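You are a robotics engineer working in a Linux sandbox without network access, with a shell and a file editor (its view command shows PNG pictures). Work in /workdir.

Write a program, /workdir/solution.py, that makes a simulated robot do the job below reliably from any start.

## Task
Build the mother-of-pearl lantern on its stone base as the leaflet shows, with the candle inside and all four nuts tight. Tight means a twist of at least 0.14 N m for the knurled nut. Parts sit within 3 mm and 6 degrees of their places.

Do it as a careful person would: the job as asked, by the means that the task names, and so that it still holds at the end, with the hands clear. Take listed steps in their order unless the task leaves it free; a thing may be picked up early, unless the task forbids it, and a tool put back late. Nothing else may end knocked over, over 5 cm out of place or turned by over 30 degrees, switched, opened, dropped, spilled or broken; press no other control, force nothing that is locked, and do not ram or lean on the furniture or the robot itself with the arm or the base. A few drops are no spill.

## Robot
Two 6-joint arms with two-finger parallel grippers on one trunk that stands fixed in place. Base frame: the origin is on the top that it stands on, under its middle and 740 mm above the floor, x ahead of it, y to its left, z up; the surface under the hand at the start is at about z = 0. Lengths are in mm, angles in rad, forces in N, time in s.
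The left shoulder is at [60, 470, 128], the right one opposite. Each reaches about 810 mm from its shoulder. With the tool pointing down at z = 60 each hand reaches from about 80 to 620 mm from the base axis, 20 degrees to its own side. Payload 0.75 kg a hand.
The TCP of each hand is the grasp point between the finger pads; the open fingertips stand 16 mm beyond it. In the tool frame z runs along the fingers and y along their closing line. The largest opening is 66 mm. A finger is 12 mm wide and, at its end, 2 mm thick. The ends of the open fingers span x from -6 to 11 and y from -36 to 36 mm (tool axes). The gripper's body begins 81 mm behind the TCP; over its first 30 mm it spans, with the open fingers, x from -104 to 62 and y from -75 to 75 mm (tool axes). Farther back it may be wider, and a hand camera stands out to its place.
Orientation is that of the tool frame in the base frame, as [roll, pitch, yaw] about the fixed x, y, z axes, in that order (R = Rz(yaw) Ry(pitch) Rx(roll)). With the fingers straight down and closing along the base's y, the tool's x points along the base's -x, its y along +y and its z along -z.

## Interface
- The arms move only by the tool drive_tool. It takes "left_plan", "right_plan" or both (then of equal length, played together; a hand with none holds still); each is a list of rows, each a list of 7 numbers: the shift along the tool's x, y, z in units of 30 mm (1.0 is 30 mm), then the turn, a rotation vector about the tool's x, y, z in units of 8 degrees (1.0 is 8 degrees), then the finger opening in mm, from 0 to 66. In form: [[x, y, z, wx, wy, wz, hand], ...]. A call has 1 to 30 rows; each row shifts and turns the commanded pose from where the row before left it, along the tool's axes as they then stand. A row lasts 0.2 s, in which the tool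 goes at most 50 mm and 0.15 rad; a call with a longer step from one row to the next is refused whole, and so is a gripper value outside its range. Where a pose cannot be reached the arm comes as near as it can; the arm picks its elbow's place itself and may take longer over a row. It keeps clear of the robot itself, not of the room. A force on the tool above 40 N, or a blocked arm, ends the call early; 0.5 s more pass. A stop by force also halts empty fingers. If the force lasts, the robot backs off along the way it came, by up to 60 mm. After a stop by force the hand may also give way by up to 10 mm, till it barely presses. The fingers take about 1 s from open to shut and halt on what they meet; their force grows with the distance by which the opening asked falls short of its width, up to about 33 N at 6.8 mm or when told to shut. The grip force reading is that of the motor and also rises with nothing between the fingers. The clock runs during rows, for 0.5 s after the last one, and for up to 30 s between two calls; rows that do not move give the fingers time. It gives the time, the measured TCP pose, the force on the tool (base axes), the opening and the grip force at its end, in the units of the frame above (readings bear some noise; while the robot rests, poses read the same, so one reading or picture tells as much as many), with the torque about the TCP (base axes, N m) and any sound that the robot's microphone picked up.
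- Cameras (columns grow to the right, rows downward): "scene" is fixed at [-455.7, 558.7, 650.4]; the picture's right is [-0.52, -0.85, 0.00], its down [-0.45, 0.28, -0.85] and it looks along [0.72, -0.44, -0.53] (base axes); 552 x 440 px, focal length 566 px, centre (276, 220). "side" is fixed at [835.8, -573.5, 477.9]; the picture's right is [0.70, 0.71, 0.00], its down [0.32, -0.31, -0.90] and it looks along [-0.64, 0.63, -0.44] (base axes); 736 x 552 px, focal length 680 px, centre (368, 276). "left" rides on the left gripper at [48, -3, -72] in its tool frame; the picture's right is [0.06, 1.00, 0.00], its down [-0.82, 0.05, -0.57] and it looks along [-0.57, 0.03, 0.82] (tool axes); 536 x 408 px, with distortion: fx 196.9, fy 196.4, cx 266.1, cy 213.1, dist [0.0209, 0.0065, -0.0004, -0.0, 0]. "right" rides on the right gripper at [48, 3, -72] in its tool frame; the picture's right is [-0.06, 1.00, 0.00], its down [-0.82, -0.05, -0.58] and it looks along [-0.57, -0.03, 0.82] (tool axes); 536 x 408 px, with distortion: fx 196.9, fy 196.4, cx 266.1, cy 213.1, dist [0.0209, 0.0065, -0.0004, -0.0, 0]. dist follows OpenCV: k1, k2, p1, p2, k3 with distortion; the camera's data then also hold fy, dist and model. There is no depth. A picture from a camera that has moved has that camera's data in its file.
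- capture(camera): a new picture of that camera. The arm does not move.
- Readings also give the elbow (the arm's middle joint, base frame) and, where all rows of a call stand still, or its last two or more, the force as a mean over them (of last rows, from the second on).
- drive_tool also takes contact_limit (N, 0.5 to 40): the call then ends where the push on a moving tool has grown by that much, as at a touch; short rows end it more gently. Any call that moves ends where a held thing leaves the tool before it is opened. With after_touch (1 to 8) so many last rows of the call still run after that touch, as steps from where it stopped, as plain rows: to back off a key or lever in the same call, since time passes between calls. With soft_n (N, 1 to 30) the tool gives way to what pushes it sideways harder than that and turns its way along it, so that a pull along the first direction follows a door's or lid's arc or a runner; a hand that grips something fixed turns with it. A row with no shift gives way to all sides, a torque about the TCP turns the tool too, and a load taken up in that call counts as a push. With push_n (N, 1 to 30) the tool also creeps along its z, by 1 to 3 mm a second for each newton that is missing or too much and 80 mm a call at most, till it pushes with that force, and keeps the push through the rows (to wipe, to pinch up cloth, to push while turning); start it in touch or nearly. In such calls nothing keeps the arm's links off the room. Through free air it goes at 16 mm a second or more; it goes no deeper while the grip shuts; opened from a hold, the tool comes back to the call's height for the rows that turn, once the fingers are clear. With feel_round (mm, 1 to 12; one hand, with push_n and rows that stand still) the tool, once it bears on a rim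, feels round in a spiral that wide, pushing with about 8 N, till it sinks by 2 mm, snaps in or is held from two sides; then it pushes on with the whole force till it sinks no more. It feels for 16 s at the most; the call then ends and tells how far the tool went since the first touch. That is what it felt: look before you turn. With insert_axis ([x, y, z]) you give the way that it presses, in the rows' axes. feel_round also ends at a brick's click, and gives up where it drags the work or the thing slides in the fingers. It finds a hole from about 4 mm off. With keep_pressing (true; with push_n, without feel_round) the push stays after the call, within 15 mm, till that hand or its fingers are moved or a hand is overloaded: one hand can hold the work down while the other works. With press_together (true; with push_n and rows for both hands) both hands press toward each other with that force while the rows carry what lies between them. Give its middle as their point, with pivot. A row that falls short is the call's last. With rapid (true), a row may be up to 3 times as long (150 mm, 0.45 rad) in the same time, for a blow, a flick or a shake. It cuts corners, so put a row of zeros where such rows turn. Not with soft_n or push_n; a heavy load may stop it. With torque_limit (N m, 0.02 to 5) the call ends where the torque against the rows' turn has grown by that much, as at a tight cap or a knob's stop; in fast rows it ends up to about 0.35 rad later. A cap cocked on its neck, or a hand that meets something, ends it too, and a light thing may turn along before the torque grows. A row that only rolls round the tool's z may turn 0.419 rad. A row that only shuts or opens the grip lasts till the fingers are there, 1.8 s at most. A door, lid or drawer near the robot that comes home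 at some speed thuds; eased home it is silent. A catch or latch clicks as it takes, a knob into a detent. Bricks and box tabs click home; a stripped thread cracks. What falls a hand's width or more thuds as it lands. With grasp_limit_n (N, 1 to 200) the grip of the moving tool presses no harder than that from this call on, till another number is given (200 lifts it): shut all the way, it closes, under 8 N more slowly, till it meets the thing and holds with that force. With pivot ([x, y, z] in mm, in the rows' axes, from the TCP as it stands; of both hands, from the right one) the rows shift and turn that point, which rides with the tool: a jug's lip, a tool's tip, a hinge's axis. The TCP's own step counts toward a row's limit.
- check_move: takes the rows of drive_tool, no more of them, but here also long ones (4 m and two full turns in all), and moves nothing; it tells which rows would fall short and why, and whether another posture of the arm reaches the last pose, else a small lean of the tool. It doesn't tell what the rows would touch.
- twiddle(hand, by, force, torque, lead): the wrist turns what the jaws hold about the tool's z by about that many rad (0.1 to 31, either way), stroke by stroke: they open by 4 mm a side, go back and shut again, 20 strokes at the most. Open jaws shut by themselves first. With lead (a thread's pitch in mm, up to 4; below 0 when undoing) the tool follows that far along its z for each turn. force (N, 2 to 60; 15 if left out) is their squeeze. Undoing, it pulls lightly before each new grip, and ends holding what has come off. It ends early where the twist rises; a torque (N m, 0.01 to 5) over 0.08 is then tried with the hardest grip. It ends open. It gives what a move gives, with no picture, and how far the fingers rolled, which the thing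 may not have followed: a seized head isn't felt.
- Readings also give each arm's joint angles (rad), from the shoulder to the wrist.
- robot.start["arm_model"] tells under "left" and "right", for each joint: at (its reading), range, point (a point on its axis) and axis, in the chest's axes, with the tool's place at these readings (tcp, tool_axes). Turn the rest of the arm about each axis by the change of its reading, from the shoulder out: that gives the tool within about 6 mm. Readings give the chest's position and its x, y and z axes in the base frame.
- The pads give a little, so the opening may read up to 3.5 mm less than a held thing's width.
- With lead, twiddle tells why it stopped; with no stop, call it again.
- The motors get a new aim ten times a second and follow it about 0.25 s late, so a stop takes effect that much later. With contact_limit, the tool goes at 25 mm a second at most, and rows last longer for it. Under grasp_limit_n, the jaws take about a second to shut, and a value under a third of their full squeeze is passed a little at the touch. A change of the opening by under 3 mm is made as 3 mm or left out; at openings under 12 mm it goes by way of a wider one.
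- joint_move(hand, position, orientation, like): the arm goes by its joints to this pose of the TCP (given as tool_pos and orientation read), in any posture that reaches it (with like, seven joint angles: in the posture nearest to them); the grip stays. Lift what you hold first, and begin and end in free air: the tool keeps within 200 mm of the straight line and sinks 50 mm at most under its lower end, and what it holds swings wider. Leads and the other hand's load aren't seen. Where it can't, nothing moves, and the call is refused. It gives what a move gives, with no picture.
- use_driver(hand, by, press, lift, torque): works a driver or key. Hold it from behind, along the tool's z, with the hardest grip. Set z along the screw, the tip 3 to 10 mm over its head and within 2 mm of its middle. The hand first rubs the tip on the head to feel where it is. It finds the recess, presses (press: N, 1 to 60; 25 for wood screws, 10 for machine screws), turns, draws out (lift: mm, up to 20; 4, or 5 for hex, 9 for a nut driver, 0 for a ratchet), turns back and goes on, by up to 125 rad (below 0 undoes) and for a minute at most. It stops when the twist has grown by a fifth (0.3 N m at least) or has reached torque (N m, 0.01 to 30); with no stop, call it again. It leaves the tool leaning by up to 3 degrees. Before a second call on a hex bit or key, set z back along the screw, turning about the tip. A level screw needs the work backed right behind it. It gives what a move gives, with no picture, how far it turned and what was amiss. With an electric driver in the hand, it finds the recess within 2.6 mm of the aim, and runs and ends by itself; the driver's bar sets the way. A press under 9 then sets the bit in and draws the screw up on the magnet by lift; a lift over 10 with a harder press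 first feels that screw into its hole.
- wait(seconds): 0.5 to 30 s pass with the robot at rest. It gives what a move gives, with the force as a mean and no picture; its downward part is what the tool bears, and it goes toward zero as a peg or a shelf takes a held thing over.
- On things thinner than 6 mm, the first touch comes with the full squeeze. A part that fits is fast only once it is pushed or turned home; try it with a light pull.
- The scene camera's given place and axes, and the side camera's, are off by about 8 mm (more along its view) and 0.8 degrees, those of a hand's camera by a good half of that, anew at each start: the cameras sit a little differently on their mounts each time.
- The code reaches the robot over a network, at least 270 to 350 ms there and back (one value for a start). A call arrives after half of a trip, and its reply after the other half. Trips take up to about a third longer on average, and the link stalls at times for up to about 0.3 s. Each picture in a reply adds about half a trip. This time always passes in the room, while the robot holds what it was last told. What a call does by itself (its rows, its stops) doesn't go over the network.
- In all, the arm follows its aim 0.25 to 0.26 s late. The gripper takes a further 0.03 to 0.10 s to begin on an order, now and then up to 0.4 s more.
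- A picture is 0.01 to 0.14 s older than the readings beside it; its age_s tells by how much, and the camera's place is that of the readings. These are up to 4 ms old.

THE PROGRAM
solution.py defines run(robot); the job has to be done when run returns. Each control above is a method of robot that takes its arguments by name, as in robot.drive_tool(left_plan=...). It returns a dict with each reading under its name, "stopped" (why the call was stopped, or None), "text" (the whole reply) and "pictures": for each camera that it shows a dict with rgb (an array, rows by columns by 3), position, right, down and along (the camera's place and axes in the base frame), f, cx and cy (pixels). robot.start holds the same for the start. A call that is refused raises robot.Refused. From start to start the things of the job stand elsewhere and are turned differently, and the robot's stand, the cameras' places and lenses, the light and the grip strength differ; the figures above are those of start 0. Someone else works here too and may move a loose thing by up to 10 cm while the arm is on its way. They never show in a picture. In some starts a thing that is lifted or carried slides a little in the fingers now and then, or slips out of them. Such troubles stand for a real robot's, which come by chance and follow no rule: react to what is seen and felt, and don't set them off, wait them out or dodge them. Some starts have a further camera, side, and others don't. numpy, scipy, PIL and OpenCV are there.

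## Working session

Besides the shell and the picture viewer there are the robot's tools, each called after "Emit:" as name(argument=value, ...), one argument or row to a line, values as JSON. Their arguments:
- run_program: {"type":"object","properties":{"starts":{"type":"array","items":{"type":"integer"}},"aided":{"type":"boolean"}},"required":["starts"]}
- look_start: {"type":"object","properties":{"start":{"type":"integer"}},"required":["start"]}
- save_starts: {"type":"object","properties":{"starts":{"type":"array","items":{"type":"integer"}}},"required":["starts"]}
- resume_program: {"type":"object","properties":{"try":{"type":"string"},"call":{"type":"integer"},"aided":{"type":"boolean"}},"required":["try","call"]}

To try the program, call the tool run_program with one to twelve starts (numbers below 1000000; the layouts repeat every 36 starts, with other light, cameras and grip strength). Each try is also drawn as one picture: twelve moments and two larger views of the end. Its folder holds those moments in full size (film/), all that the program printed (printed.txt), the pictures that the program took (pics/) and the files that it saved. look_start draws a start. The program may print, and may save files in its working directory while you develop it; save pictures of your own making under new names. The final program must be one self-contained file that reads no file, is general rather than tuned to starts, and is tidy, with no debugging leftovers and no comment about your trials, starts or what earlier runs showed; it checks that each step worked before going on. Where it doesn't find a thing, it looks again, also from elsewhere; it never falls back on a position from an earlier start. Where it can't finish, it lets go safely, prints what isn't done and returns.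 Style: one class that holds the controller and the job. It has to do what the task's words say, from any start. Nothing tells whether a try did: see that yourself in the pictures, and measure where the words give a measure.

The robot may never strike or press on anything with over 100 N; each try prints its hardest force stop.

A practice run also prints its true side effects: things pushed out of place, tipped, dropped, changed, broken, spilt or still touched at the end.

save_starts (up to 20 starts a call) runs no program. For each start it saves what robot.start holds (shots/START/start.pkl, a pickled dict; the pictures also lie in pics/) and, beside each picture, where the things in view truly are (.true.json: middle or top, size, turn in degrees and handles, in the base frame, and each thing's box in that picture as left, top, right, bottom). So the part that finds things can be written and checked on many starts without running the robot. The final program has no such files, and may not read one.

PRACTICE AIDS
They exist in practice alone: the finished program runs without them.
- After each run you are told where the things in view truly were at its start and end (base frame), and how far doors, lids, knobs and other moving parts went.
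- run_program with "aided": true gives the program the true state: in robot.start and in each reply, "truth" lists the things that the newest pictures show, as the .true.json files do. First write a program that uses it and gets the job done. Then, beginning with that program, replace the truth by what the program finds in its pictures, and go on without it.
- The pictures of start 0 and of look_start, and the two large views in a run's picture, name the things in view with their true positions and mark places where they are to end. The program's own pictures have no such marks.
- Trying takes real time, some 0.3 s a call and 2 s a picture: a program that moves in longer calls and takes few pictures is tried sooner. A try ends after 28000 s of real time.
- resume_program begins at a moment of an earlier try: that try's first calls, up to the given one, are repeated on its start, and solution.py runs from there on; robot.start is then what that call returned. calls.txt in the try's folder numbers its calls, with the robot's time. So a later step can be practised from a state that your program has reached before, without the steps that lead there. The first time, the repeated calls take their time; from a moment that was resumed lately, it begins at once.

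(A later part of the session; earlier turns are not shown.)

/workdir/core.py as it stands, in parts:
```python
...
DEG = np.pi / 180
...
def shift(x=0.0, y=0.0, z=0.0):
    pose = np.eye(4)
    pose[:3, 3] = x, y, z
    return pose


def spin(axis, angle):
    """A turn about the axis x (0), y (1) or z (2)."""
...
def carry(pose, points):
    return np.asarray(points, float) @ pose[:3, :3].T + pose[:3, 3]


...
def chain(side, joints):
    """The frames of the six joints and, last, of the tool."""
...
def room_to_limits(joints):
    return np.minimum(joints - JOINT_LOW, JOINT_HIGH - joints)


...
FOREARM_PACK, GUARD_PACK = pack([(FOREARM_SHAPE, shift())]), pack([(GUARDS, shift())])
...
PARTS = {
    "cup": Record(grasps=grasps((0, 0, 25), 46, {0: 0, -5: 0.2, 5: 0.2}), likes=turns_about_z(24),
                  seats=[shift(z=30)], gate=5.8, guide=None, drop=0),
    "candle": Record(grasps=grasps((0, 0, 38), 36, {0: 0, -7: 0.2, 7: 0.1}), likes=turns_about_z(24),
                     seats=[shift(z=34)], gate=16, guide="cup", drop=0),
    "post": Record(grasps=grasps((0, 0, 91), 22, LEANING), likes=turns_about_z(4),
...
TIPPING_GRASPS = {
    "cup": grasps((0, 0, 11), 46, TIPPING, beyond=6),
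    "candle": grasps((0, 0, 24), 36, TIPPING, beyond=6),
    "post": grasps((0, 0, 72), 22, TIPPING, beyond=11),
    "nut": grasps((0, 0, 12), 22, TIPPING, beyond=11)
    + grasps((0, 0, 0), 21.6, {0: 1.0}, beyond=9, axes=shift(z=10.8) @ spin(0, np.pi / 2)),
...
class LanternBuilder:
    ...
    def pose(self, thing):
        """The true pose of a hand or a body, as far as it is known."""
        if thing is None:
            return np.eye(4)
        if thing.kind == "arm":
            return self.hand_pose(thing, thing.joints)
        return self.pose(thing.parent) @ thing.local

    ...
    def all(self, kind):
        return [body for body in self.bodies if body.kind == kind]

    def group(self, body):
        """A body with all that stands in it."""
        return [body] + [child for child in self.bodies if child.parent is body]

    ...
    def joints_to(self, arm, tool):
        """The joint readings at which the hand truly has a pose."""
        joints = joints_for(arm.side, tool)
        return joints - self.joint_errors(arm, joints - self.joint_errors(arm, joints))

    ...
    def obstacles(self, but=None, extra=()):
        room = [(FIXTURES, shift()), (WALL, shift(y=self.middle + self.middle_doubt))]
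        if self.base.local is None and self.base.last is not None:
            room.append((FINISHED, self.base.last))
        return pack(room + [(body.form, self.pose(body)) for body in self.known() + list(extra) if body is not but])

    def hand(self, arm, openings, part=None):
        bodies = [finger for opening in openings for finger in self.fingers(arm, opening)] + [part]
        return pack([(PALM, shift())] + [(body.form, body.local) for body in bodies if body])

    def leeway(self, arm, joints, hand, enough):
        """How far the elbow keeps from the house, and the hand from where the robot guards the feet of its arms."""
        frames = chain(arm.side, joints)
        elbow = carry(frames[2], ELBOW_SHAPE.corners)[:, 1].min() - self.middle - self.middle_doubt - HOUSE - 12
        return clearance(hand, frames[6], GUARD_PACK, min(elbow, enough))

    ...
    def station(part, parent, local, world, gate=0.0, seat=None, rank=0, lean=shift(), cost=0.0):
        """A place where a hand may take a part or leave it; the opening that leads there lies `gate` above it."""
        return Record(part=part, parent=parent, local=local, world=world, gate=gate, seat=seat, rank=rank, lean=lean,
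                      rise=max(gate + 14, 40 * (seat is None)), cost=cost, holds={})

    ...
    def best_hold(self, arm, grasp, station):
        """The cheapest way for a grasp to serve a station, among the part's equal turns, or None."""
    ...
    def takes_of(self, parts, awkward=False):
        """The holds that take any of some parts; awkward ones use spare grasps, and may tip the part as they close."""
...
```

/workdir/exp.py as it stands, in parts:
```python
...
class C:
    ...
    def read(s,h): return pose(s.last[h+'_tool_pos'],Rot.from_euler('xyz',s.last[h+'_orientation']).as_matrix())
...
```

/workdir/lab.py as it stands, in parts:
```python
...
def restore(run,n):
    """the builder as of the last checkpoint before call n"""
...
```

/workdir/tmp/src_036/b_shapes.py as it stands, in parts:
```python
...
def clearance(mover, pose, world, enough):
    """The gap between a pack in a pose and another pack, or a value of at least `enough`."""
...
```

View /workdir/runs/036_start265/film.png

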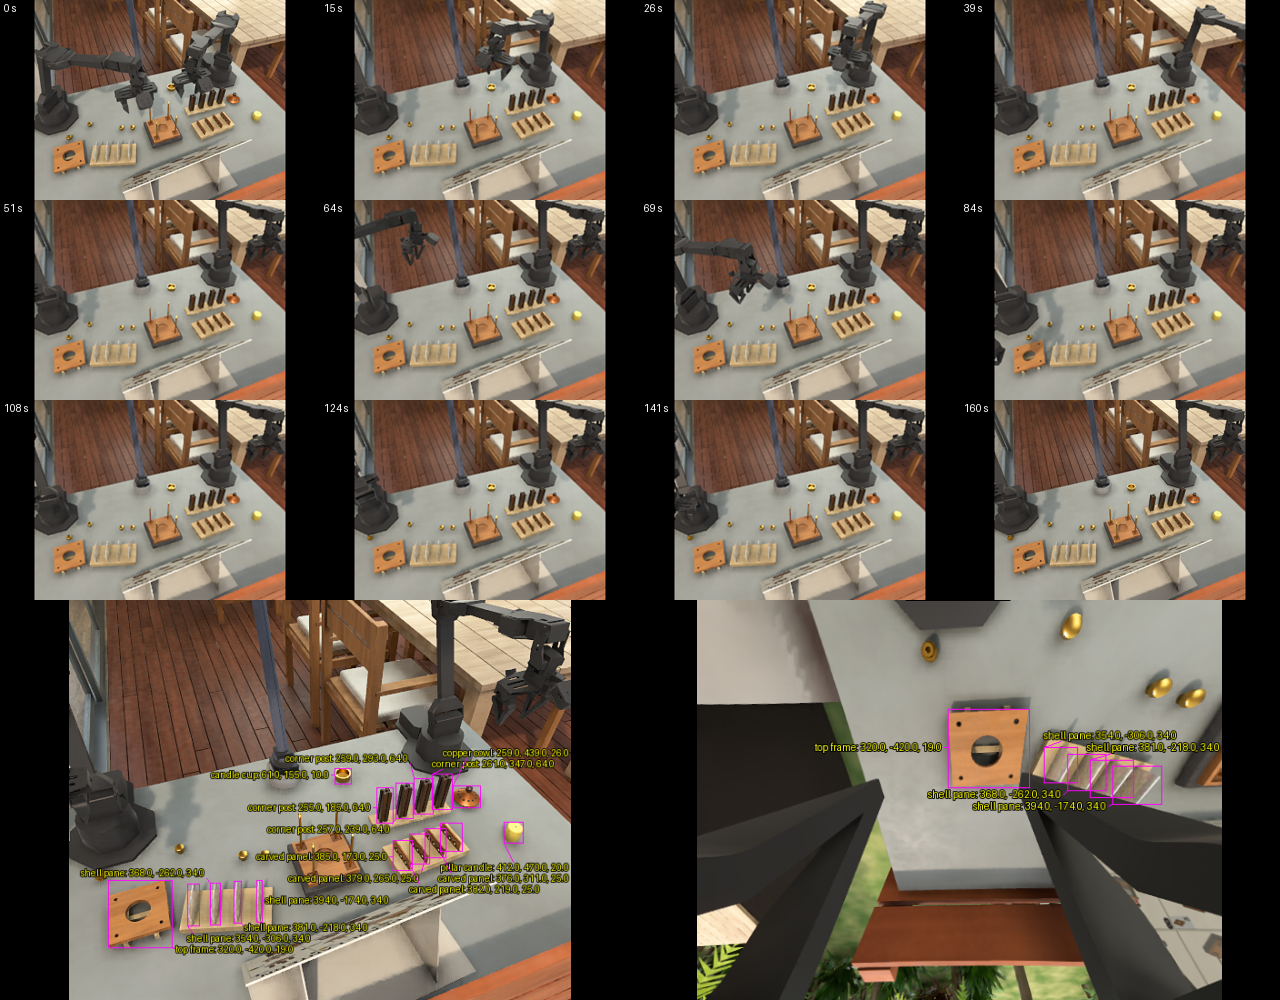

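```bash
cd /workdir && ls runs/036_start265/pics | tail -20 | tr '\n' ' '; cat ov.py | head -40; cat lab.py | head -60
```

```text
061_right.json 061_right.png 064_right.json 064_right.png 068_right.json 068_right.png 072_right.json 072_right.png 076_right.json 076_right.png 080_right.json 080_right.png 083_right.json 083_right.png 087_right.json 087_right.png 091_right.json 091_right.png 094_right.json 094_right.png """ov.py run n1 n2 ... [crop=x0,y0,x1,y1] [cols=3] [scale=..]: montage of overlays (or raw pictures with raw=1)"""
import sys,glob; sys.path.insert(0,'/workdir')
from util import *
run=sys.argv[1]; ns=[a for a in sys.argv[2:] if '=' not in a]; o=dict(a.split('=') for a in sys.argv[2:] if '=' in a)
x0,y0,x1,y1=map(int,o.get('crop','0,0,536,408').split(','))
ims=[]
for n in ns:
    if o.get('raw'): im=cv2.resize(cv2.imread(calls(run)[1][int(n)-1][2]['pictures'].popitem()[1]['file']),None,fx=2,fy=2,interpolation=cv2.INTER_CUBIC)
    else: im=cv2.imread(f'/workdir/runs/{run}/o{int(n):04d}.jpg')
    ims.append(im[2*y0:2*y1,2*x0:2*x1])
cols=int(o.get('cols',min(3,len(ims)))); sc=float(o.get('scale',min(1.5,1500/cols/ims[0].shape[1])))
montage(ims,cols,'/workdir/tmp/a.jpg',ns,sc)
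import os; os.environ['OPENBLAS_NUM_THREADS']='1'
import sys; sys.path.insert(0,'/workdir')
import types
core=types.ModuleType('core'); sys.modules['core']=core
exec(compile(open('/workdir/core.py').read(),'/workdir/core.py','exec'),core.__dict__); exec(compile(open('/workdir/dev.py').read(),'/workdir/dev.py','exec'),core.__dict__)
from core import *
import time,pickle,glob,json
from util import *
class Lab(LanternBuilder):
    def __init__(s,start): super().__init__(Record(start=start,n0=0,calls=[]))
    def view(s,side,pic,opening=66):
        arm=s.arms[side]; v=develop(pic,arm.table); v.arm=arm
        v.joints=joints_for(side,camera_pose(pic)@inv(arm.mount)); v.opening=opening; s.revisit(v); return v
    def keep(s,view): pass
    def checkpoint(s,kind): pass
def overlay(view,scale=2):
    im=cv2.resize(np.clip(view.rgb[:,:,::-1],0,255).astype(np.uint8),None,fx=scale,fy=scale,interpolation=cv2.INTER_CUBIC)
    for places,support,share in getattr(view,'marks',{}).values():
        for (u,v),g in zip(places,support):
            col=(255,0,255) if share<0.25 else (0,255,0) if g>0.3 else (0,200,255) if g>0.1 else (0,0,255)
            cv2.circle(im,(int(((u+.5)*scale-.5)*16),int(((v+.5)*scale-.5)*16)),18,col,-1,cv2.LINE_AA,4)
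    return im
def start_of(n): return pickle.load(open(f'/workdir/shots/{n}/start.pkl','rb'))
def truth(n):
    T={}
    for f in glob.glob(f'/workdir/shots/{n%36}/pics/*.true.json'):
        for t in json.load(open(f))['things']: T[(t['name'],*t['centre'])]=t
    return list(T.values())
def picture(cs,n):
    side,p=list(cs[n-1][2]['pictures'].items())[0]; p=dict(p); p['rgb']=cv2.imread(p['file'])[:,:,::-1].copy(); return side,p
def restore(run,n):
    """the builder as of the last checkpoint before call n"""
    f=[f for f in sorted(glob.glob(f'/workdir/runs/{run}/ck*.pkl')) if int(f[-8:-4])<n][-1]
    L=Lab.__new__(Lab); L.__dict__.update(pickle.load(open(f,'rb'))); L.robot=Record(n0=n,calls=[])
    for b in L.bodies: b.form=SHAPES[b.kind]; b.__dict__.setdefault("rank",0); b.__dict__.setdefault("tried",[])
    L.__dict__.setdefault('middle',L.base.local[1,3] if L.base.local is not None else 0); L.__dict__.setdefault('middle_doubt',0)
    for a in L.arms.values(): a.__dict__.setdefault('goal',a.joints); a.__dict__.setdefault('beyond',np.zeros(6))
    for a in L.arms.values(): a.__dict__.setdefault('table',Lab(calls(run)[0]).arms[a.side].table)
    L.__dict__.setdefault('stands', []); L.__dict__.setdefault('setbacks', 0)
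    return L
def opening_at(cs,n,side):
    for c in cs[:n][::-1]:
        if isinstance(c[2],dict) and side+'_opening' in c[2]: return c[2][side+'_opening']
    return 66.
```

```bash
cd /workdir && ls runs/036_start265/o00[5-7]*.jpg | sed 's/.*\///' | tr '\n' ' '; python ov.py 036_start265 57 60 63 66 69 72 75 raw=1 cols=3
```

```text
o0051.jpg o0054.jpg o0057.jpg o0060.jpg o0063.jpg o0066.jpg o0069.jpg o0072.jpg o0075.jpg 
```

View /workdir/tmp/a.jpg

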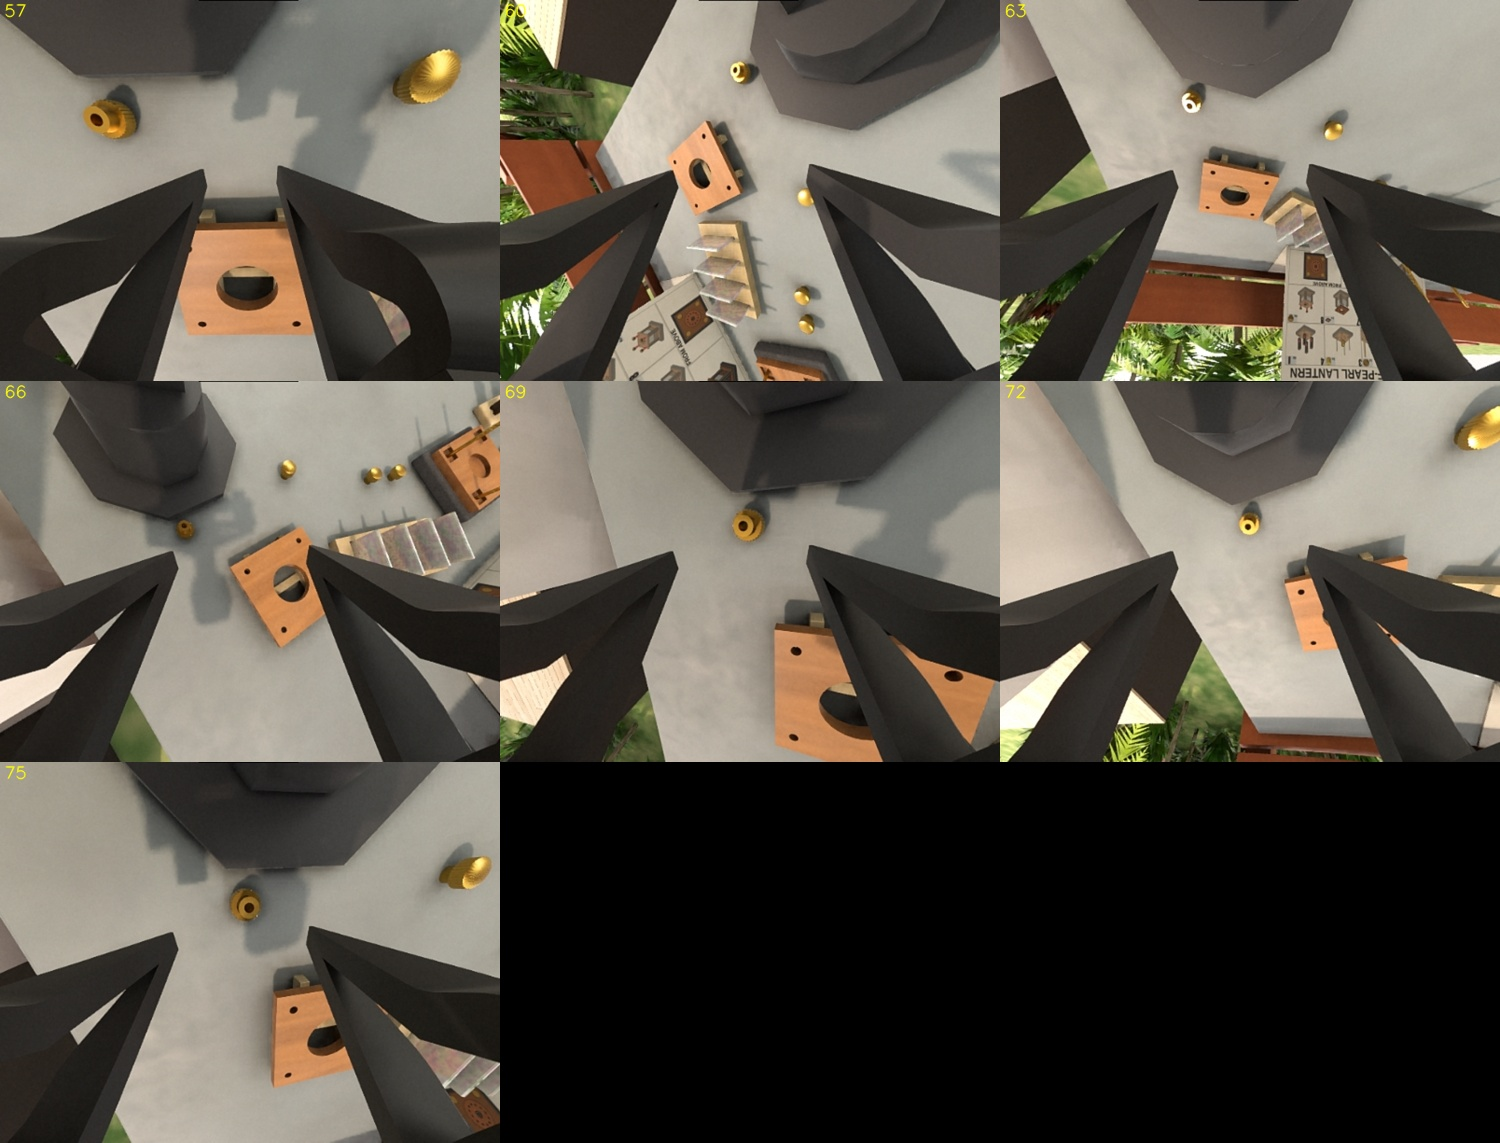

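```bash
cd /workdir && sed -n 186,200p src/b_shapes.py; sed -n 225,330p src/b_shapes.py; sed -n 55,149p src/a_geometry.py
```

```text
def lying(radius, length, slope=0.0):
    """A part on its side, its middle over the origin; the slope is that of its axis, up from the rim of its foot."""
    return shift(-length / 2 * np.cos(slope), 0, radius * np.cos(slope)) @ spin(1, np.pi / 2 - slope)


# The ways in which a thing may rest on the table, each with its rank: how many quarter turns it is from upright.
# A part is set down in the last way of its rank.
RESTS = {kind: [(0, shift())] for kind in SHAPES} | {
    "frame": [(0, shift(z=14)), (0, shift())],
    "nut": [(0, shift()), (1, lying(7, 21.6, 22.6 * DEG)), (1, lying(11, 21.6)), (2, shift(z=21.6) @ spin(1, np.pi))],
    "cup": [(0, shift()), (1, lying(23, 20))],
    "candle": [(0, shift()), (1, lying(18, 40))],
    "post": [(0, shift()), (1, lying(11, 104))],
              for form, pose in scene for piece in form.solids]
    planes, corners = [piece.planes for piece in pieces], [piece.corners for piece in pieces]
    return Record(pieces=pieces, planes=np.vstack(planes), corners=np.vstack(corners),
                  first_planes=np.cumsum([0, *map(len, planes)])[:-1],
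                  first_corners=np.cumsum([0, *map(len, corners)])[:-1])


FOREARM_PACK, GUARD_PACK = pack([(FOREARM_SHAPE, shift())]), pack([(GUARDS, shift())])


def clearance(mover, pose, world, enough):
    """The gap between a pack in a pose and another pack, or a value of at least `enough`."""
    def heights(planes, place, points):
        planes = planes @ place
        return planes[:, :3] @ points.T + planes[:, 3:]

    def parted(first, place, second):
        lowest = np.minimum.reduceat(heights(first.planes, place, second.corners), second.first_corners, 1)
        return np.maximum.reduceat(lowest, first.first_planes, 0)

    back = inv(pose)
    bounds = np.maximum(parted(mover, back, world), parted(world, pose, mover).T)
    for index in np.argsort(bounds, axis=None):
        i, j = divmod(index, bounds.shape[1])
        if bounds[i, j] >= enough or enough < -2:
            break
        own, other = mover.pieces[i], world.pieces[j]
        near = min(heights(own.planes, back, other.rim).max(0).min(), heights(other.planes, pose, own.rim).max(0).min())
        enough = min(enough, max(near, bounds[i, j]))
    return enough


# ---------------------------------------------------------------- the parts and their places

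def grasps(point, width, tilts, gap=7.0, ahead=2.0, beyond=0.0, axes=shift()):
    """Ways to hold a part across its y: a place on the pads (ahead of and beyond the TCP) comes to a point of it."""
    return [Record(tool=axes @ shift(*point) @ spin(1, np.pi - tilt * DEG) @ shift(-ahead, 0, -beyond), width=width,
                   opening=min(width + 2 * gap, 66.0), cost=cost, give=0) for tilt, cost in tilts.items()]


def turns_about_z(count):
    return [spin(2, k * 2 * np.pi / count) for k in range(count)]


POST_FOOT, POST_TOP, FRAME_TOP = 31.0, 135.0, 145.0
PLATES = ("panel", "pane")

# A nut: the height of its knurl, the thread's length and pitch, and the wrist's turn to either side in a stroke.
KNURL, THREAD, PITCH, STROKE = 14.0, 5.5, 1.0, 2.7
OUTWARD = 0.5  # a stretched arm gives way more easily inward, so a stroke begins with the wrist this far beyond the rod
LEAST_TWIST, AMPLE_TWIST = 0.18, 0.29  # N m as read: the wrist's friction comes on top of the 0.14 N m that are asked

# The tilts of the hand (degrees) that may be used on a part, each with its cost.
LEANING = {0: 0.3, 12: 0.0, 24: 0.4, 36: 1.5, -12: 1.0}
AWKWARD = {-24: 3.0, -12: 2.0, 0: 2.0, 12: 2.0, 24: 2.0, 36: 2.5, 48: 3.0}
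TIPPING = {-132: 0.0, -60: 0.5, -45: 0.0, -30: 0.0, 30: 0.0, 45: 0.0, 60: 0.5, 90: 0.0, 132: 0.0}

# In the leaflet's order. Seats are in the base's frame; the gate is the height above a seat at which the part has to
# find an opening; the guide is the kind of part that forms that opening; a part may slide its last mm (drop) by itself.
PARTS = {
    "cup": Record(grasps=grasps((0, 0, 25), 46, {0: 0, -5: 0.2, 5: 0.2}), likes=turns_about_z(24),
                  seats=[shift(z=30)], gate=5.8, guide=None, drop=0),
    "candle": Record(grasps=grasps((0, 0, 38), 36, {0: 0, -7: 0.2, 7: 0.1}), likes=turns_about_z(24),
                     seats=[shift(z=34)], gate=16, guide="cup", drop=0),
    "post": Record(grasps=grasps((0, 0, 91), 22, LEANING), likes=turns_about_z(4),
                   seats=[shift(x, y, POST_FOOT) for x, y in RODS], gate=ROD_TIP - POST_FOOT, guide=None, drop=0),
    "panel": Record(grasps=[grasp for tilt in (0, -6, 12, 24, 36, 48)
                            for grasp in grasps((min(tilt * 0.7, 12), 0, 42), 4, {tilt: abs(tilt) / 30}, 8)],
                    likes=turns_about_z(2), seats=[turn @ shift(0, 44, DECK) for turn in turns_about_z(4)],
                    gate=POST_TOP - DECK, guide="post", drop=48),
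    "pane": Record(grasps=grasps((0, 0, 54), 4, LEANING, 8), likes=turns_about_z(2),
                   seats=[turn @ shift(0, 44, DECK + 40) for turn in turns_about_z(4)], gate=POST_TOP - DECK - 40,
                   guide="post", drop=0),
    "frame": Record(grasps=grasps((0, 42.6, 2.5), 35, {0: 0, 12: 0.3, 24: 1.0}, 7, 3, 15), likes=turns_about_z(4),
                    seats=[shift(z=POST_TOP)], gate=ROD_TIP - POST_TOP, guide=None, drop=0),
    "nut": Record(grasps=grasps((0, 0, 22), 22, {0: 0}, ahead=0), likes=turns_about_z(24),
                  seats=[shift(x, y, FRAME_TOP) for x, y in RODS], gate=ROD_TIP - FRAME_TOP, guide=None, drop=0),
    "cowl": Record(grasps=grasps((0, 0, 34), 18.4, {0: 0, 12: 0.2, 24: 1.0}, 7, 1, 14), likes=turns_about_z(24),
                   seats=[shift(z=POST_TOP + 2.6)], gate=7.4, guide="frame", drop=0),
}

# Further grasps, for a part that stands where the usual ones do not get at it.
SPARE_GRASPS = {
    "cup": grasps((0, 0, 13), 46, AWKWARD, beyond=10),
    "candle": grasps((0, 0, 28), 36, AWKWARD, beyond=10),
    "post": grasps((0, 0, 98), 22, AWKWARD),
    "panel": [grasp for x in (-18, 0, 18) for grasp in grasps((x, 0, 32), 4, AWKWARD, 8, beyond=12)],
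    "pane": [grasp for x in (-18, 0, 18) for grasp in grasps((x, 0, 48), 4, AWKWARD, 8, beyond=12)],
    "frame": grasps((0, 42.6, 3.5), 35, AWKWARD, 7, 3, 15),
    "nut": grasps((0, 0, 13), 22, AWKWARD | {60: 4.0}, beyond=10),
    "cowl": grasps((0, 0, 36), 18.4, AWKWARD, 7, 1, 14),
}

# Grasps by which a fallen part is turned on the table or tipped up; a plate goes by its edges onto its end first.
TIPPING_GRASPS = {
    "cup": grasps((0, 0, 11), 46, TIPPING, beyond=6),
    "candle": grasps((0, 0, 24), 36, TIPPING, beyond=6),
    "post": grasps((0, 0, 72), 22, TIPPING, beyond=11),
    "nut": grasps((0, 0, 12), 22, TIPPING, beyond=11)
    + grasps((0, 0, 0), 21.6, {0: 1.0}, beyond=9, axes=shift(z=10.8) @ spin(0, np.pi / 2)),
} | {kind: grasps((-22, 0, height - 12), 4, {45: 0}, 8, beyond=6)
     + grasps((0, 0, 52), height, TIPPING, beyond=17, axes=inv(ON_END[kind]) @ spin(2, np.pi / 2))
     for kind, height in (("panel", 40), ("pane", 58))}
    return np.block([[turn, np.cross(pose[:3, 3], turn.T).T], [np.zeros((3, 3)), turn]])


# ---------------------------------------------------------------- arms

SHOULDERS = {"left": np.array([60.0, 470.0, 128.0]), "right": np.array([60.0, -470.0, 128.0])}
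JOINT_SIGNS = {"left": np.array([-1, 1, 1, -1, 1, -1]), "right": np.ones(6)}
CAMERA_MOUNTS = {"left": motion([47.9, -3.0, -71.1, -0.4908, -0.4618, 1.4584]),
                 "right": motion([47.9, 2.8, -72.1, -0.4692, -0.4986, 1.5752])}
UPPER_ARM, ELBOW_BEND = np.hypot(60, 300), np.arctan2(60, 300)
FOREARM, HAND = 300.0, 199.8
JOINT_AXES = (2, 1, 1, 2, 1, 2)
LINKS = (shift(), shift(60, 0, 300), shift(z=FOREARM), shift(), shift(), shift(z=HAND))
JOINT_LOW = np.array([-2.9, -1.5, 0.42, -2.0, 0.35, -2.95])
JOINT_HIGH = np.array([2.9, 1.15, 2.85, 2.0, 2.12, 2.95])
ROW_UNITS = np.array([30, 30, 30, 8 * DEG, 8 * DEG, 8 * DEG])

# How far a joint's command has to lead it: a constant, a part per kg m of load, and the same two toward its travel.
LEADS = np.array([[0, 0, 2.5, 0], [-4.8, -24.6, 7.8, 13.9], [-4, 0, 8, 0],
                  [0, 0, 3.5, 0], [0, -60, 3.5, 0], [0, 0, 2.5, 0]]) * 1e-3
LEAD_SPREAD = np.diag([3e-3, 4e-3, 2e-3, 3e-3])


def chain(side, joints):
    """The frames of the six joints and, last, of the tool."""
    frames, pose = [], shift(*SHOULDERS[side])
    for axis, angle, link in zip(JOINT_AXES, joints, LINKS):
        frames.append(pose)
        pose = pose @ spin(axis, angle) @ link
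    return frames + [pose]


def joints_for(side, tool, least_bend=0.0):
    """Joint angles for a tool pose; out of reach, the elbow comes out with its least bend."""
    wrist = tool[:3, 3] - HAND * tool[:3, 2] - SHOULDERS[side]
    cosine = (wrist @ wrist - UPPER_ARM ** 2 - FOREARM ** 2) / (2 * UPPER_ARM * FOREARM)
    bend = np.arccos(np.clip(cosine, -1, np.cos(least_bend)))
    waist = np.arctan2(wrist[1], wrist[0])
    shoulder = (np.arctan2(norm(wrist[:2]), wrist[2]) - ELBOW_BEND
                - np.arctan2(FOREARM * np.sin(bend), UPPER_ARM + FOREARM * np.cos(bend)))
    rest = (spin(2, waist) @ spin(1, shoulder + bend + ELBOW_BEND))[:3, :3].T @ tool[:3, :3]
    return np.array([waist, shoulder, bend + ELBOW_BEND, np.arctan2(rest[1, 2], rest[0, 2]),
                     np.arccos(np.clip(rest[2, 2], -1, 1)), np.arctan2(rest[2, 1], -rest[2, 0])])


def room_to_limits(joints):
    return np.minimum(joints - JOINT_LOW, JOINT_HIGH - joints)


def joint_twists(frames):
    """The motion of the tool per radian of each joint, one column a joint."""
    axes = np.array([frame[:3, axis] for frame, axis in zip(frames, JOINT_AXES)])
    return np.hstack([np.cross([frame[:3, 3] for frame in frames[:6]], axes), axes]).T


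def gravity_load(frames):
    """The arm's own weight about each joint, in kg m."""
    elbow, wrist, tool = frames[2][:3, 3], frames[4][:3, 3], frames[6]
    masses = np.array([1.0, 0.6, 0.3, 0.7])
    centres = np.array([elbow, (elbow + wrist) / 2, wrist, tool[:3, 3] - 110 * tool[:3, 2]])
    twists = joint_twists(frames)
    rise = twists[2][:, None] + np.outer(twists[3], centres[:, 1]) - np.outer(twists[4], centres[:, 0])
    beyond = np.arange(4) >= np.array([0, 0, 1, 2, 3, 3])[:, None]
    return -(rise * beyond) @ masses / 1000


def lead_terms(side, joints, way):
    load = gravity_load(chain(side, joints))
    return np.c_[np.ones(6), load, way, way * abs(load)]


def raised(side, joints, rise, inward=0, ahead=0):
    """Joint angles that lift the tool, draw it in or put it ahead; where the reach ends, it is drawn in further."""
    change = shift(ahead - inward * np.cos(joints[0]), -inward * np.sin(joints[0]), rise)
    lifted = joints_for(side, change @ chain(side, joints)[6], JOINT_LOW[2] - ELBOW_BEND)
    return np.clip(lifted, JOINT_LOW, JOINT_HIGH) if rise or inward or ahead else joints


def stride_between(side, first, second):
    """The length of a move in mm; a turn counts as the way of a point 220 mm from its axis."""
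    step = step_of(inv(chain(side, first)[6]) @ chain(side, second)[6])
    return max(norm(step[:3]), 220 * norm(step[3:]), 150 * abs(second - first).max())


def outward_pose(side, reach, azimuth, height, tilt, roll):
    """A tool pose about a shoulder; the angles (degrees) count toward the other arm."""
    mirror = 1 if side == "right" else -1
    return (shift(*SHOULDERS[side][:2]) @ spin(2, mirror * azimuth * DEG) @ shift(reach, 0, height)
            @ spin(1, np.pi - tilt * DEG) @ spin(2, mirror * roll * DEG))


# Outward poses: from where a hand looks over the table, and where it waits.
SURVEY = [(440, 62, 280, 0, 0), (250, 100, 270, -10, 45), (330, 50, 270, -10, 0), (330, 50, 270, -10, -45),
          (450, 30, 270, 15, 0), (400, 0, 270, 0, 45), (330, 0, 270, -10, 45), (200, -5, 270, -10, 0)]
PARKED = (220, 0, 280, -5, 0)
```

```bash
cd /workdir && grep -n "GUARDS\|FIXTURES\|^PALM\|^FINGERS\|^WALL" -A3 src/b_shapes.py | head -60; cat > tmp/t265.py <<'EOF'
import sys; sys.path.insert(0,'/workdir')
from lab import *
L=restore('036_start265',76)
n=[b for b in L.bodies if b.name=='nut 3'][0]; print(L.pose(n).round(2),n.rank,n.regrip,n.tried)
arm=L.arms['right']
def scan(world,tag):
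    print(tag)
    for tilt in (-75,-60,-45,-30,-15,0,15,30):
        row=[]
        for az in range(0,360,30):
            p=L.pose(n)[:3,3]*[1,1,0]
            tool=shift(*p)@spin(2,az*DEG)@shift(z=12)@spin(1,np.pi-tilt*DEG)@shift(-2,0,-11)
            j=np.array([L.joints_to(arm,shift(z=z)@tool) for z in (0,40)])
            sp=room_to_limits(j).min(0); hand=L.hand(arm,[21,36])
            lee=min(L.leeway(arm,q,hand,8) for q in j); c=min(clearance(hand,shift(z=z)@tool,world,8) for z in (0,12,24,40))
            row.append('J%d%5.2f'%(sp.argmin(),sp.min()) if sp.min()<0 else 'L%6.1f'%lee if lee<1 else 'C%6.1f'%c if c<1 else '*%6.1f'%min(c,lee))
        print(tilt,' '.join(row))
scan(L.obstacles(n),'now')
fr=L.all('frame')[0]; fr.local=None
scan(L.obstacles(n,L.stands),'frame gone')
EOF
python tmp/t265.py
```

```text
170:FINGERS = {sign: finger_shape(sign) for sign in (-1, 1)}
171:PALM = shape(prism(rectangle(62, 150), -130, -76, DARK) + prism(rectangle(20, 20, 52), -110, -69, DARK)
172-             + prism(rectangle(70, 42, -69), -135, -88, DARK) + lathe([(35, -230), (35, -130)], DARK))
173-FOREARM_SHAPE = shape(lathe([(42, -FOREARM - 30), (42, 35)], DARK))
174-ELBOW_SHAPE = shape(prism(rectangle(110, 100, -30), -25, 25, DARK))
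--
212:FIXTURES = shape(lathe([(50, 0), (50, 75)], DARK) + lathe([(30, 75), (30, 600)], DARK)
213-                 + [piece for x, y, _ in SHOULDERS.values()
214-                    for piece in lathe([(105, 0), (105, 25)], DARK, x, y) + lathe([(75, 25), (75, 130)], DARK, x, y)])
215:GUARDS = shape([piece for x, y, _ in SHOULDERS.values() for piece in prism(circle(113, x, y), 0, 100, ANY)])
216-
217-# The room, counted from the middle of the table: the table's half width and the face of the house on its right.
218-TABLE_SIDE, HOUSE = 620.0, -700.0
219:WALL = shape(prism(rectangle(900, 40, -30, HOUSE - 20), 0, 600, ANY))
220-
221-
222-def pack(scene):
--
232:FOREARM_PACK, GUARD_PACK = pack([(FOREARM_SHAPE, shift())]), pack([(GUARDS, shift())])
233-
234-
235-def clearance(mover, pose, world, enough):
[[  -1.      0.      0.    185.58]
 [   0.      1.      0.   -504.49]
 [  -0.      0.     -1.     21.6 ]
 [   0.      0.      0.      1.  ]] 2 True [('right', array([[  -0.98,    0.  ,   -0.21,  221.25],
       [   0.  ,    1.  ,    0.  , -421.5 ],
       [   0.21,    0.  ,   -0.98,   22.37],
       [   0.  ,    0.  ,    0.  ,    1.  ]]))]
now
-75 C -16.6 L  -6.6 L -15.3 L -47.2 J2-0.01 J2-0.20 J2-0.20 J2-0.00 L -36.7 L -12.1 C -19.9 C  -0.4
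-60 C  -0.3 L  -6.6 L -15.9 L -47.1 J2-0.06 J2-0.27 J2-0.27 J2-0.06 L -43.6 L  -5.7 C  -6.0 *   2.9
-45 C  -0.3 L  -6.0 L -17.7 L -43.8 J2-0.12 J2-0.32 J2-0.32 J2-0.11 L -43.6 L -14.7 *   2.9 *   6.9
-30 *   8.0 L  -4.5 L -26.5 L -36.4 J2-0.12 J2-0.24 J2-0.24 J2-0.11 L -29.3 L -17.4 L  -2.9 *   6.6
-15 L  -1.4 L -13.7 L -31.3 L -34.8 J2-0.06 J2-0.11 J2-0.11 J2-0.05 L -32.1 L -24.6 L -16.8 L  -0.8
0 L -11.9 L -26.2 L -33.3 L -29.8 L -32.3 L -18.1 L -12.8 L -27.9 L -33.3 L -29.4 L -30.6 L -16.4
15 J2-0.10 J2-0.05 L -32.2 L -20.2 L -18.5 J5-0.01 J5-0.07 L -15.4 L -31.7 L -34.4 J2-0.05 J2-0.10
30 J2-0.23 J2-0.11 L -29.8 L -17.4 L  -4.6 J5-0.06 J5-0.13 L  -2.8 L -27.4 L -36.4 J2-0.11 J2-0.23
frame gone
-75 C -10.4 L  -6.6 L -15.3 L -47.2 J2-0.01 J2-0.20 J2-0.20 J2-0.00 L -36.7 L -12.1 C -19.9 C  -6.8
-60 C -10.4 L  -6.6 L -15.9 L -47.1 J2-0.06 J2-0.27 J2-0.27 J2-0.06 L -43.6 L  -5.7 C  -6.0 *   4.2
-45 C  -6.9 L  -6.0 L -17.7 L -43.8 J2-0.12 J2-0.32 J2-0.32 J2-0.11 L -43.6 L -14.7 *   2.9 *   6.9
-30 *   8.0 L  -4.5 L -26.5 L -36.4 J2-0.12 J2-0.24 J2-0.24 J2-0.11 L -29.3 L -17.4 L  -2.9 *   6.6
-15 L  -1.4 L -13.7 L -31.3 L -34.8 J2-0.06 J2-0.11 J2-0.11 J2-0.05 L -32.1 L -24.6 L -16.8 L  -0.8
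0 L -11.9 L -26.2 L -33.3 L -29.8 L -32.3 L -18.1 L -12.8 L -27.9 L -33.3 L -29.4 L -30.6 L -16.4
15 J2-0.10 J2-0.05 L -32.2 L -20.2 L -18.5 J5-0.01 J5-0.07 L -15.4 L -31.7 L -34.4 J2-0.05 J2-0.10
30 J2-0.23 J2-0.11 L -29.8 L -17.4 L  -4.6 J5-0.06 J5-0.13 L  -2.8 L -27.4 L -36.4 J2-0.11 J2-0.23
```

```bash
cd /workdir && cat > tmp/t265.py <<'EOF'
import sys; sys.path.insert(0,'/workdir')
from lab import *
L=restore('036_start265',76)
n=[b for b in L.bodies if b.name=='nut 3'][0]
takes=L.takes_of([n]); print(len(takes))
here=L.station(n,None,L.pose(n),L.obstacles(n),0,rank=2)
for g in TIPPING_GRASPS['nut']:
    h=L.best_hold(L.arms['right'],g,here); t=L.pose(n)@g.tool
    print(t[:3,2].round(2),t[:3,3].round(), h and h.cost)
EOF
python tmp/t265.py
```

```text
0
[ 0.74  0.   -0.67] [ 179. -504.   18.] None
[0.87 0.   0.5 ] [ 175. -504.    6.] None
[0.71 0.   0.71] [ 176. -504.    3.] None
[0.5  0.   0.87] [ 178. -504.    1.] None
[-0.5   0.    0.87] [ 189. -504.   -1.] None
[-0.71  0.    0.71] [ 192. -504.    0.] None
[-0.87  0.    0.5 ] [ 194. -504.    2.] None
[-1.  0. -0.] [ 197. -504.    8.] None
[-0.74  0.   -0.67] [ 195. -504.   15.] None
[-0.  1.  0.] [ 184. -513.   11.] None
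```

```bash
cd /workdir && cat >> tmp/t265.py <<'EOF'
arm=L.arms['right']; world=L.obstacles(n)
for g in (TIPPING_GRASPS['nut'][0],TIPPING_GRASPS['nut'][8]):
  for like in PARTS['nut'].likes:
    tool=L.pose(n)@like@g.tool
    j=np.array([L.joints_to(arm,shift(z=z)@tool) for z in (0,40)]); sp=room_to_limits(j).min(0)
    hand=L.hand(arm,[21,36])
    if sp.min()>0:
        lee=min(L.leeway(arm,q,hand,8) for q in j)
        if lee>-3: print(tool[:3,2].round(2),'spare %.2f'%sp.min(),'low %.1f'%carry(tool,hand.corners)[:,2].min(),'fore %.0f'%clearance(FOREARM_PACK,chain('right',j[0])[3],world,15),'lee %.1f'%lee,[round(clearance(hand,shift(z=z)@tool,world,8),1) for z in (0,12,24,36,48)],j[0].round(2))
EOF
python tmp/t265.py | tail -n +12
```

```text
[-0.37  0.64 -0.67] spare 0.02 low 2.1 fore 11 lee 4.0 [8, 8, 8, 8, 8] [-0.71  0.18  2.44  0.32  1.33 -2.93]
[-0.19  0.72 -0.67] spare 0.07 low 2.1 fore -3 lee -0.5 [np.float64(2.5), np.float64(2.5), np.float64(2.5), np.float64(2.5), np.float64(2.5)] [-0.85  0.15  2.5   0.41  1.29 -2.88]
[-0.74  0.   -0.67] spare 0.49 low -2.9 fore 15 lee 7.6 [np.float64(-0.3), np.float64(-0.3), np.float64(-0.2), 8, 8] [-0.13  0.24  2.36 -0.04  1.37 -0.03]
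[-0.72  0.19 -0.67] spare 0.50 low -2.9 fore 15 lee 8.0 [np.float64(7.5), 8, 8, 8, 8] [-0.28  0.24  2.35  0.05  1.38  0.03]
[-0.64  0.37 -0.67] spare 0.49 low -2.9 fore 15 lee 7.0 [8, 8, 8, 8, 8] [-0.42  0.24  2.36  0.14  1.38  0.1 ]
[-0.53  0.53 -0.67] spare 0.47 low -2.9 fore 15 lee 4.6 [8, 8, 8, 8, 8] [-0.56  0.22  2.38  0.23  1.36  0.16]
[-0.37  0.64 -0.67] spare 0.42 low -2.9 fore 9 lee 3.1 [8, 8, 8, 8, 8] [-0.71  0.2   2.43  0.32  1.32  0.21]
[-0.19  0.72 -0.67] spare 0.36 low -2.9 fore -6 lee 2.0 [np.float64(-0.1), np.float64(-0.1), np.float64(-0.1), np.float64(-0.1), np.float64(-0.1)] [-0.86  0.16  2.49  0.41  1.28  0.26]
[-0.72 -0.19 -0.67] spare 0.46 low -2.9 fore 15 lee 0.2 [np.float64(-6.9), np.float64(-5.0), np.float64(-2.9), 8, 8] [ 0.01  0.22  2.39 -0.13  1.35 -0.09]
```

```bash
cd /workdir && cat > tmp/moved.py <<'EOF'
import re,glob,numpy as np
for d in sorted(glob.glob('/workdir/runs/0[123]*_start*')):
    if int(d.split('/')[-1][:3])<18: continue
    L=open(d+'/printed.txt').read().splitlines()
    for i,l in enumerate(L):
        m=re.match(r'\s*\d+ TROUBLE the (.*) is not where it was$',l)
        if not m: continue
        take=[x for x in L[max(i-12,0):i] if 'TAKE' in x or 'LEAVE' in x]
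        if not take or 'TAKE' not in take[-1]: continue
        a=np.array(re.search(r'\[([-\d. ]+)\]',take[-1]).group(1).split(),float)
        ds=[]
        for x in L[i+2:]:
            if 'discover' not in x: break
            ds.append(x)
        if not ds: continue
        b=np.array(re.search(r'\[([-\d. ]+)\]',ds[-1]).group(1).split(),float)
        r=min(np.hypot(b[0]-60,abs(b[1])-470),999)
        print(d[-12:].replace('start',''),m.group(1),a[:2].astype(int),b.astype(int),'d %.0f'%np.hypot(*(a-b)[:2]),'foot %.0f'%r,re.search('rank \d',ds[-1]).group(0).replace('rank 0',''))
EOF
python tmp/moved.py 2>/dev/null | awk '{print}' | column -c 200
```

```text
bash: column: command not found
```

```bash
cd /workdir && python tmp/moved.py 2>/dev/null | paste - - | cut -c1-170
```

```text
/019_49 nut [ 248 -182] [ 174 -129   22] d 91 foot 360 rank 2	/019_49 nut [ 171 -131] [ 173 -131   22] d 2 foot 357 rank 2
/019_49 nut [ 171 -131] [ 173 -131   22] d 2 foot 357 rank 2	/019_49 nut [ 171 -131] [ 173 -130   22] d 2 foot 358 rank 2
/019_49 nut [ 172 -132] [ 173 -131   22] d 1 foot 357 rank 2	/020_49 nut [ 248 -182] [ 180 -139    6] d 80 foot 352 rank 1
/021_75 candle [120 -78] [ 101 -163    0] d 87 foot 310 	/021_82 post [101 -86] [106 -84   0] d 5 foot 389 
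/021_82 post [105 -84] [106 -87   0] d 3 foot 386 	/021_82 post [102 -84] [105 -83   0] d 3 foot 390 
/021_82 post [105 -83] [103 -87   0] d 4 foot 385 	/021_82 post [103 -87] [105 -86   0] d 2 foot 387 
/021_82 post [105 -86] [104 -83   0] d 3 foot 389 	/021_82 post [104 -83] [101 -84   0] d 3 foot 388 
/021_91 cup [ 65 239] [ 83 181   0] d 61 foot 290 	/021_92 cowl [336 372] [406 389   0] d 72 foot 355 
023_109 nut [60 99] [ 61 101   0] d 2 foot 369 	023_110 cup [137 235] [146 286   0] d 52 foot 203 
023_120 nut [185 149] [187 146   0] d 4 foot 348 	023_127 cup [121  80] [203  54   0] d 86 foot 440 
023_131 nut [120 -38] [118 -54   6] d 16 foot 420 rank 1	024_148 cup [160  61] [111  52   0] d 50 foot 421 
024_149 cup [291 364] [286 366   0] d 5 foot 249 	024_149 frame [ 387 -417] [ 387 -417   14] d 0 foot 331 
024_149 frame [ 387 -417] [ 387 -417   14] d 0 foot 331 	024_149 frame [ 387 -417] [ 387 -418   14] d 1 foot 331 
024_149 frame [ 387 -418] [ 390 -417    0] d 3 foot 334 	024_149 frame [ 390 -417] [ 387 -417   14] d 3 foot 331 
024_149 frame [ 387 -417] [ 390 -416    0] d 3 foot 334 	024_149 frame [ 390 -416] [ 387 -418   14] d 4 foot 331 
024_150 post [ 60 120] [ 60 121   0] d 1 foot 349 	024_150 cowl [217 381] [296 406   0] d 83 foot 245 
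024_152 nut [121   0] [101 -63   6] d 66 foot 409 rank 1	024_161 nut [184 -64] [ 159 -123    0] d 64 foot 361 
026_166 nut [ 472 -137] [ 472 -137    0] d 0 foot 530 	026_168 nut [ 269 -418] [ 181 -381    0] d 95 foot 150 
026_170 cup [209 329] [306 310   0] d 99 foot 293 	026_179 nut [202 -71] [142 -45   6] d 65 foot 433 rank 1
```

```bash
cd /workdir && python tmp/moved.py 2>&1 | tail -3; ls -t tmp/*.py | head -60 | tr '\n' ' '
```

```text
    L=open(d+'/printed.txt').read().splitlines()
      ~~~~^^^^^^^^^^^^^^^^^^
FileNotFoundError: [Errno 2] No such file or directory: '/workdir/runs/027_start178/printed.txt'
tmp/moved.py tmp/t265.py tmp/ed.py tmp/p244b.py tmp/pulls3.py tmp/pulls2.py tmp/pulls.py tmp/p244.py tmp/final_034.py tmp/_res.py tmp/go3.py tmp/fake.py tmp/st6.py tmp/st5.py tmp/st4.py tmp/st3.py tmp/st2.py tmp/st1.py tmp/fuzz2.py tmp/w31b.py tmp/w31.py tmp/fuzz.py tmp/lays.py tmp/why.py tmp/slide3.py tmp/slide2.py tmp/slide.py tmp/tidy1.py tmp/nfw.py tmp/go2.py tmp/strk4.py tmp/strk3.py tmp/strk2.py tmp/strokes.py tmp/short9.py tmp/disc4.py tmp/e4.py tmp/loop.py tmp/e3.py tmp/short3.py tmp/short2.py tmp/short.py tmp/drag.py tmp/fallen.py tmp/e2.py tmp/bshare.py tmp/e1.py tmp/d115.py tmp/dbgtravel.py tmp/disc3.py tmp/top.py tmp/wall.py tmp/probe_fit2.py tmp/probe_fit.py tmp/probe_an.py tmp/probe.py tmp/drops.py tmp/leant.py tmp/go1.py tmp/disc2.py 
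```

```bash
cd /workdir && sed -i "s|    L=open(d+'/printed.txt')|    if not glob.glob(d+'/printed.txt'): continue\n    L=open(d+'/printed.txt')|" tmp/moved.py && python tmp/moved.py 2>/dev/null | awk '{for(i=1;i<=NF;i++) if($i=="d" && $(i+1)>30) print}' | paste - - | cut -c1-170; cat tmp/fuzz2.py; cat tmp/fallen.py
```

```text
/019_49 nut [ 248 -182] [ 174 -129   22] d 91 foot 360 rank 2	/020_49 nut [ 248 -182] [ 180 -139    6] d 80 foot 352 rank 1
/021_75 candle [120 -78] [ 101 -163    0] d 87 foot 310 	/021_91 cup [ 65 239] [ 83 181   0] d 61 foot 290 
/021_92 cowl [336 372] [406 389   0] d 72 foot 355 	023_110 cup [137 235] [146 286   0] d 52 foot 203 
023_127 cup [121  80] [203  54   0] d 86 foot 440 	024_148 cup [160  61] [111  52   0] d 50 foot 421 
024_150 cowl [217 381] [296 406   0] d 83 foot 245 	024_152 nut [121   0] [101 -63   6] d 66 foot 409 rank 1
024_161 nut [184 -64] [ 159 -123    0] d 64 foot 361 	026_168 nut [ 269 -418] [ 181 -381    0] d 95 foot 150 
026_170 cup [209 329] [306 310   0] d 99 foot 293 	026_179 nut [202 -71] [142 -45   6] d 65 foot 433 rank 1
028_181 nut [ 205 -112] [ 144 -150    0] d 72 foot 331 	028_187 candle [140 344] [175 270   0] d 82 foot 231 
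028_214 nut [207 -64] [119 -82   0] d 90 foot 392 	029_216 nut [218   3] [190  59   0] d 63 foot 431 
029_218 nut [ 68 -74] [  97 -130    0] d 63 foot 342 	029_222 nut [ 404 -356] [ 465 -421    0] d 89 foot 408 
029_223 nut [ 450 -278] [ 456 -339    0] d 61 foot 417 	033_228 nut [ 464 -152] [ 515 -175    0] d 56 foot 542 
033_231 nut [159  70] [236  73   0] d 77 foot 434 	033_234 nut [120 -40] [131  44   0] d 85 foot 432 
033_238 candle [186  67] [213 -16   0] d 87 foot 479 	035_251 nut [ 231 -187] [ 290 -196    0] d 60 foot 358 
035_256 nut [ 197 -367] [ 264 -309    0] d 89 foot 260 	036_259 candle [139 343] [125 291   0] d 54 foot 190 
036_260 cup [120   0] [183  -1   0] d 63 foot 485 	036_261 nut [ 190 -372] [ 204 -303    0] d 70 foot 221 
036_262 cowl [523 369] [518 436   0] d 67 foot 459 	036_265 nut [ 217 -421] [ 186 -504   22] d 89 foot 131 rank 2
036_268 candle [ 40 133] [122  94   0] d 91 foot 381 	
import sys; sys.path[:0]=['/workdir','/workdir/tmp']
from fuzz import *
import fake
take=Fake.take
def take2(s,h):
    p=h.station.part; g=s.__dict__.setdefault('g',np.random.default_rng(int(s.key))); done=s.__dict__.setdefault('done',[])
    if p.kind in('nut','cup','candle','cowl') and p.parent is None and p.name not in done and g.random()<0.35:
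        done.append(p.name)
        for t in range(100):
            a=g.uniform(0,6.3); q=shift(*g.uniform(40,100)*np.array([np.cos(a),np.sin(a)]))@p.local
            if clearance(pack([(p.form,shift())]),q,s.obstacles(p,s.stands),20)>=14 and lim[p.kind][2]<reach(q)<lim[p.kind][1] and q[0,3]>-20 and abs(q[1,3]-s.middle)<560:
                p.local=q; s.log.append('[%s>%d,%d]'%(p.name,*q[:2,3])); return
    take(s,h)
Fake.take=take2
for s in sys.argv[1:]:
    lay=layout(int(s))
    print(s,lay['base 1'][:2,3].round(),sim(lay,len(sys.argv)==2,s).replace('\n',' |'),flush=True)
import sys; sys.path[:0]=['/workdir','/workdir/tmp']
from fake import *
def trial(lay,kind,restno,seed,verbose=False):
    rng=np.random.default_rng(seed)
    L=Fake(start_of(0)); L.key='x%d'%seed; L.verbose=verbose; L.rows=L.moves_=0; L.log=[]
    for b in L.bodies:
        if b.name in lay: b.local=lay[b.name]
    for a in L.arms.values(): a.joints=joints_for(a.side,outward_pose(a.side,*PARKED))
    L.middle,L.middle_doubt=L.base.local[1,3],0
    # all earlier kinds seated
    for k in PARTS:
        if k==kind: break
        for i,b in enumerate(L.all(k)): b.parent,b.local,b.seat=L.base,PARTS[k].seats[i],i
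    parts=L.all(kind)
    n0=rng.integers(len(parts))
    for i,b in enumerate(parts[1:1+n0]): b.parent,b.local,b.seat=L.base,PARTS[kind].seats[i],i
    p=parts[0]; rank,rest=RESTS[kind][restno]
    home=L.pose(p)[:2,3]
    while True:
        xy=home+rng.uniform(-90,90,2) if rng.random()<0.5 else rng.uniform([120,-350],[450,350])
        T=shift(*xy)@spin(2,rng.uniform(0,6.28))@rest
        if clearance(pack([(p.form,shift())]),T,L.obstacles(p),5)>=5: break
    p.parent,p.local,p.rank=None,T,rank
    t=time.time(); steps=0
    try:
        while p.seat is None and steps<14:
            L.advance([p]); steps+=1
        r='ok' if p.seat is not None else 'LOOP'
    except (RuntimeError,SystemError) as e: r=str(e)
    return '%s at %s yaw %.0f: %s steps %d %.0fs  '%(kind,T[:2,3].round(),np.degrees(np.arctan2(T[1,2],T[0,2])),r,steps,time.time()-t)+' '.join(L.log)
if __name__=='__main__':
    lays=list(pickle.load(open('/workdir/tmp/layouts.pkl','rb')).values())
    kind,restno=sys.argv[1],int(sys.argv[2])
    for seed in range(int(sys.argv[3]),int(sys.argv[4])):
        print(seed,trial(lays[seed%len(lays)],kind,restno,seed,len(sys.argv)>5),flush=True)
```

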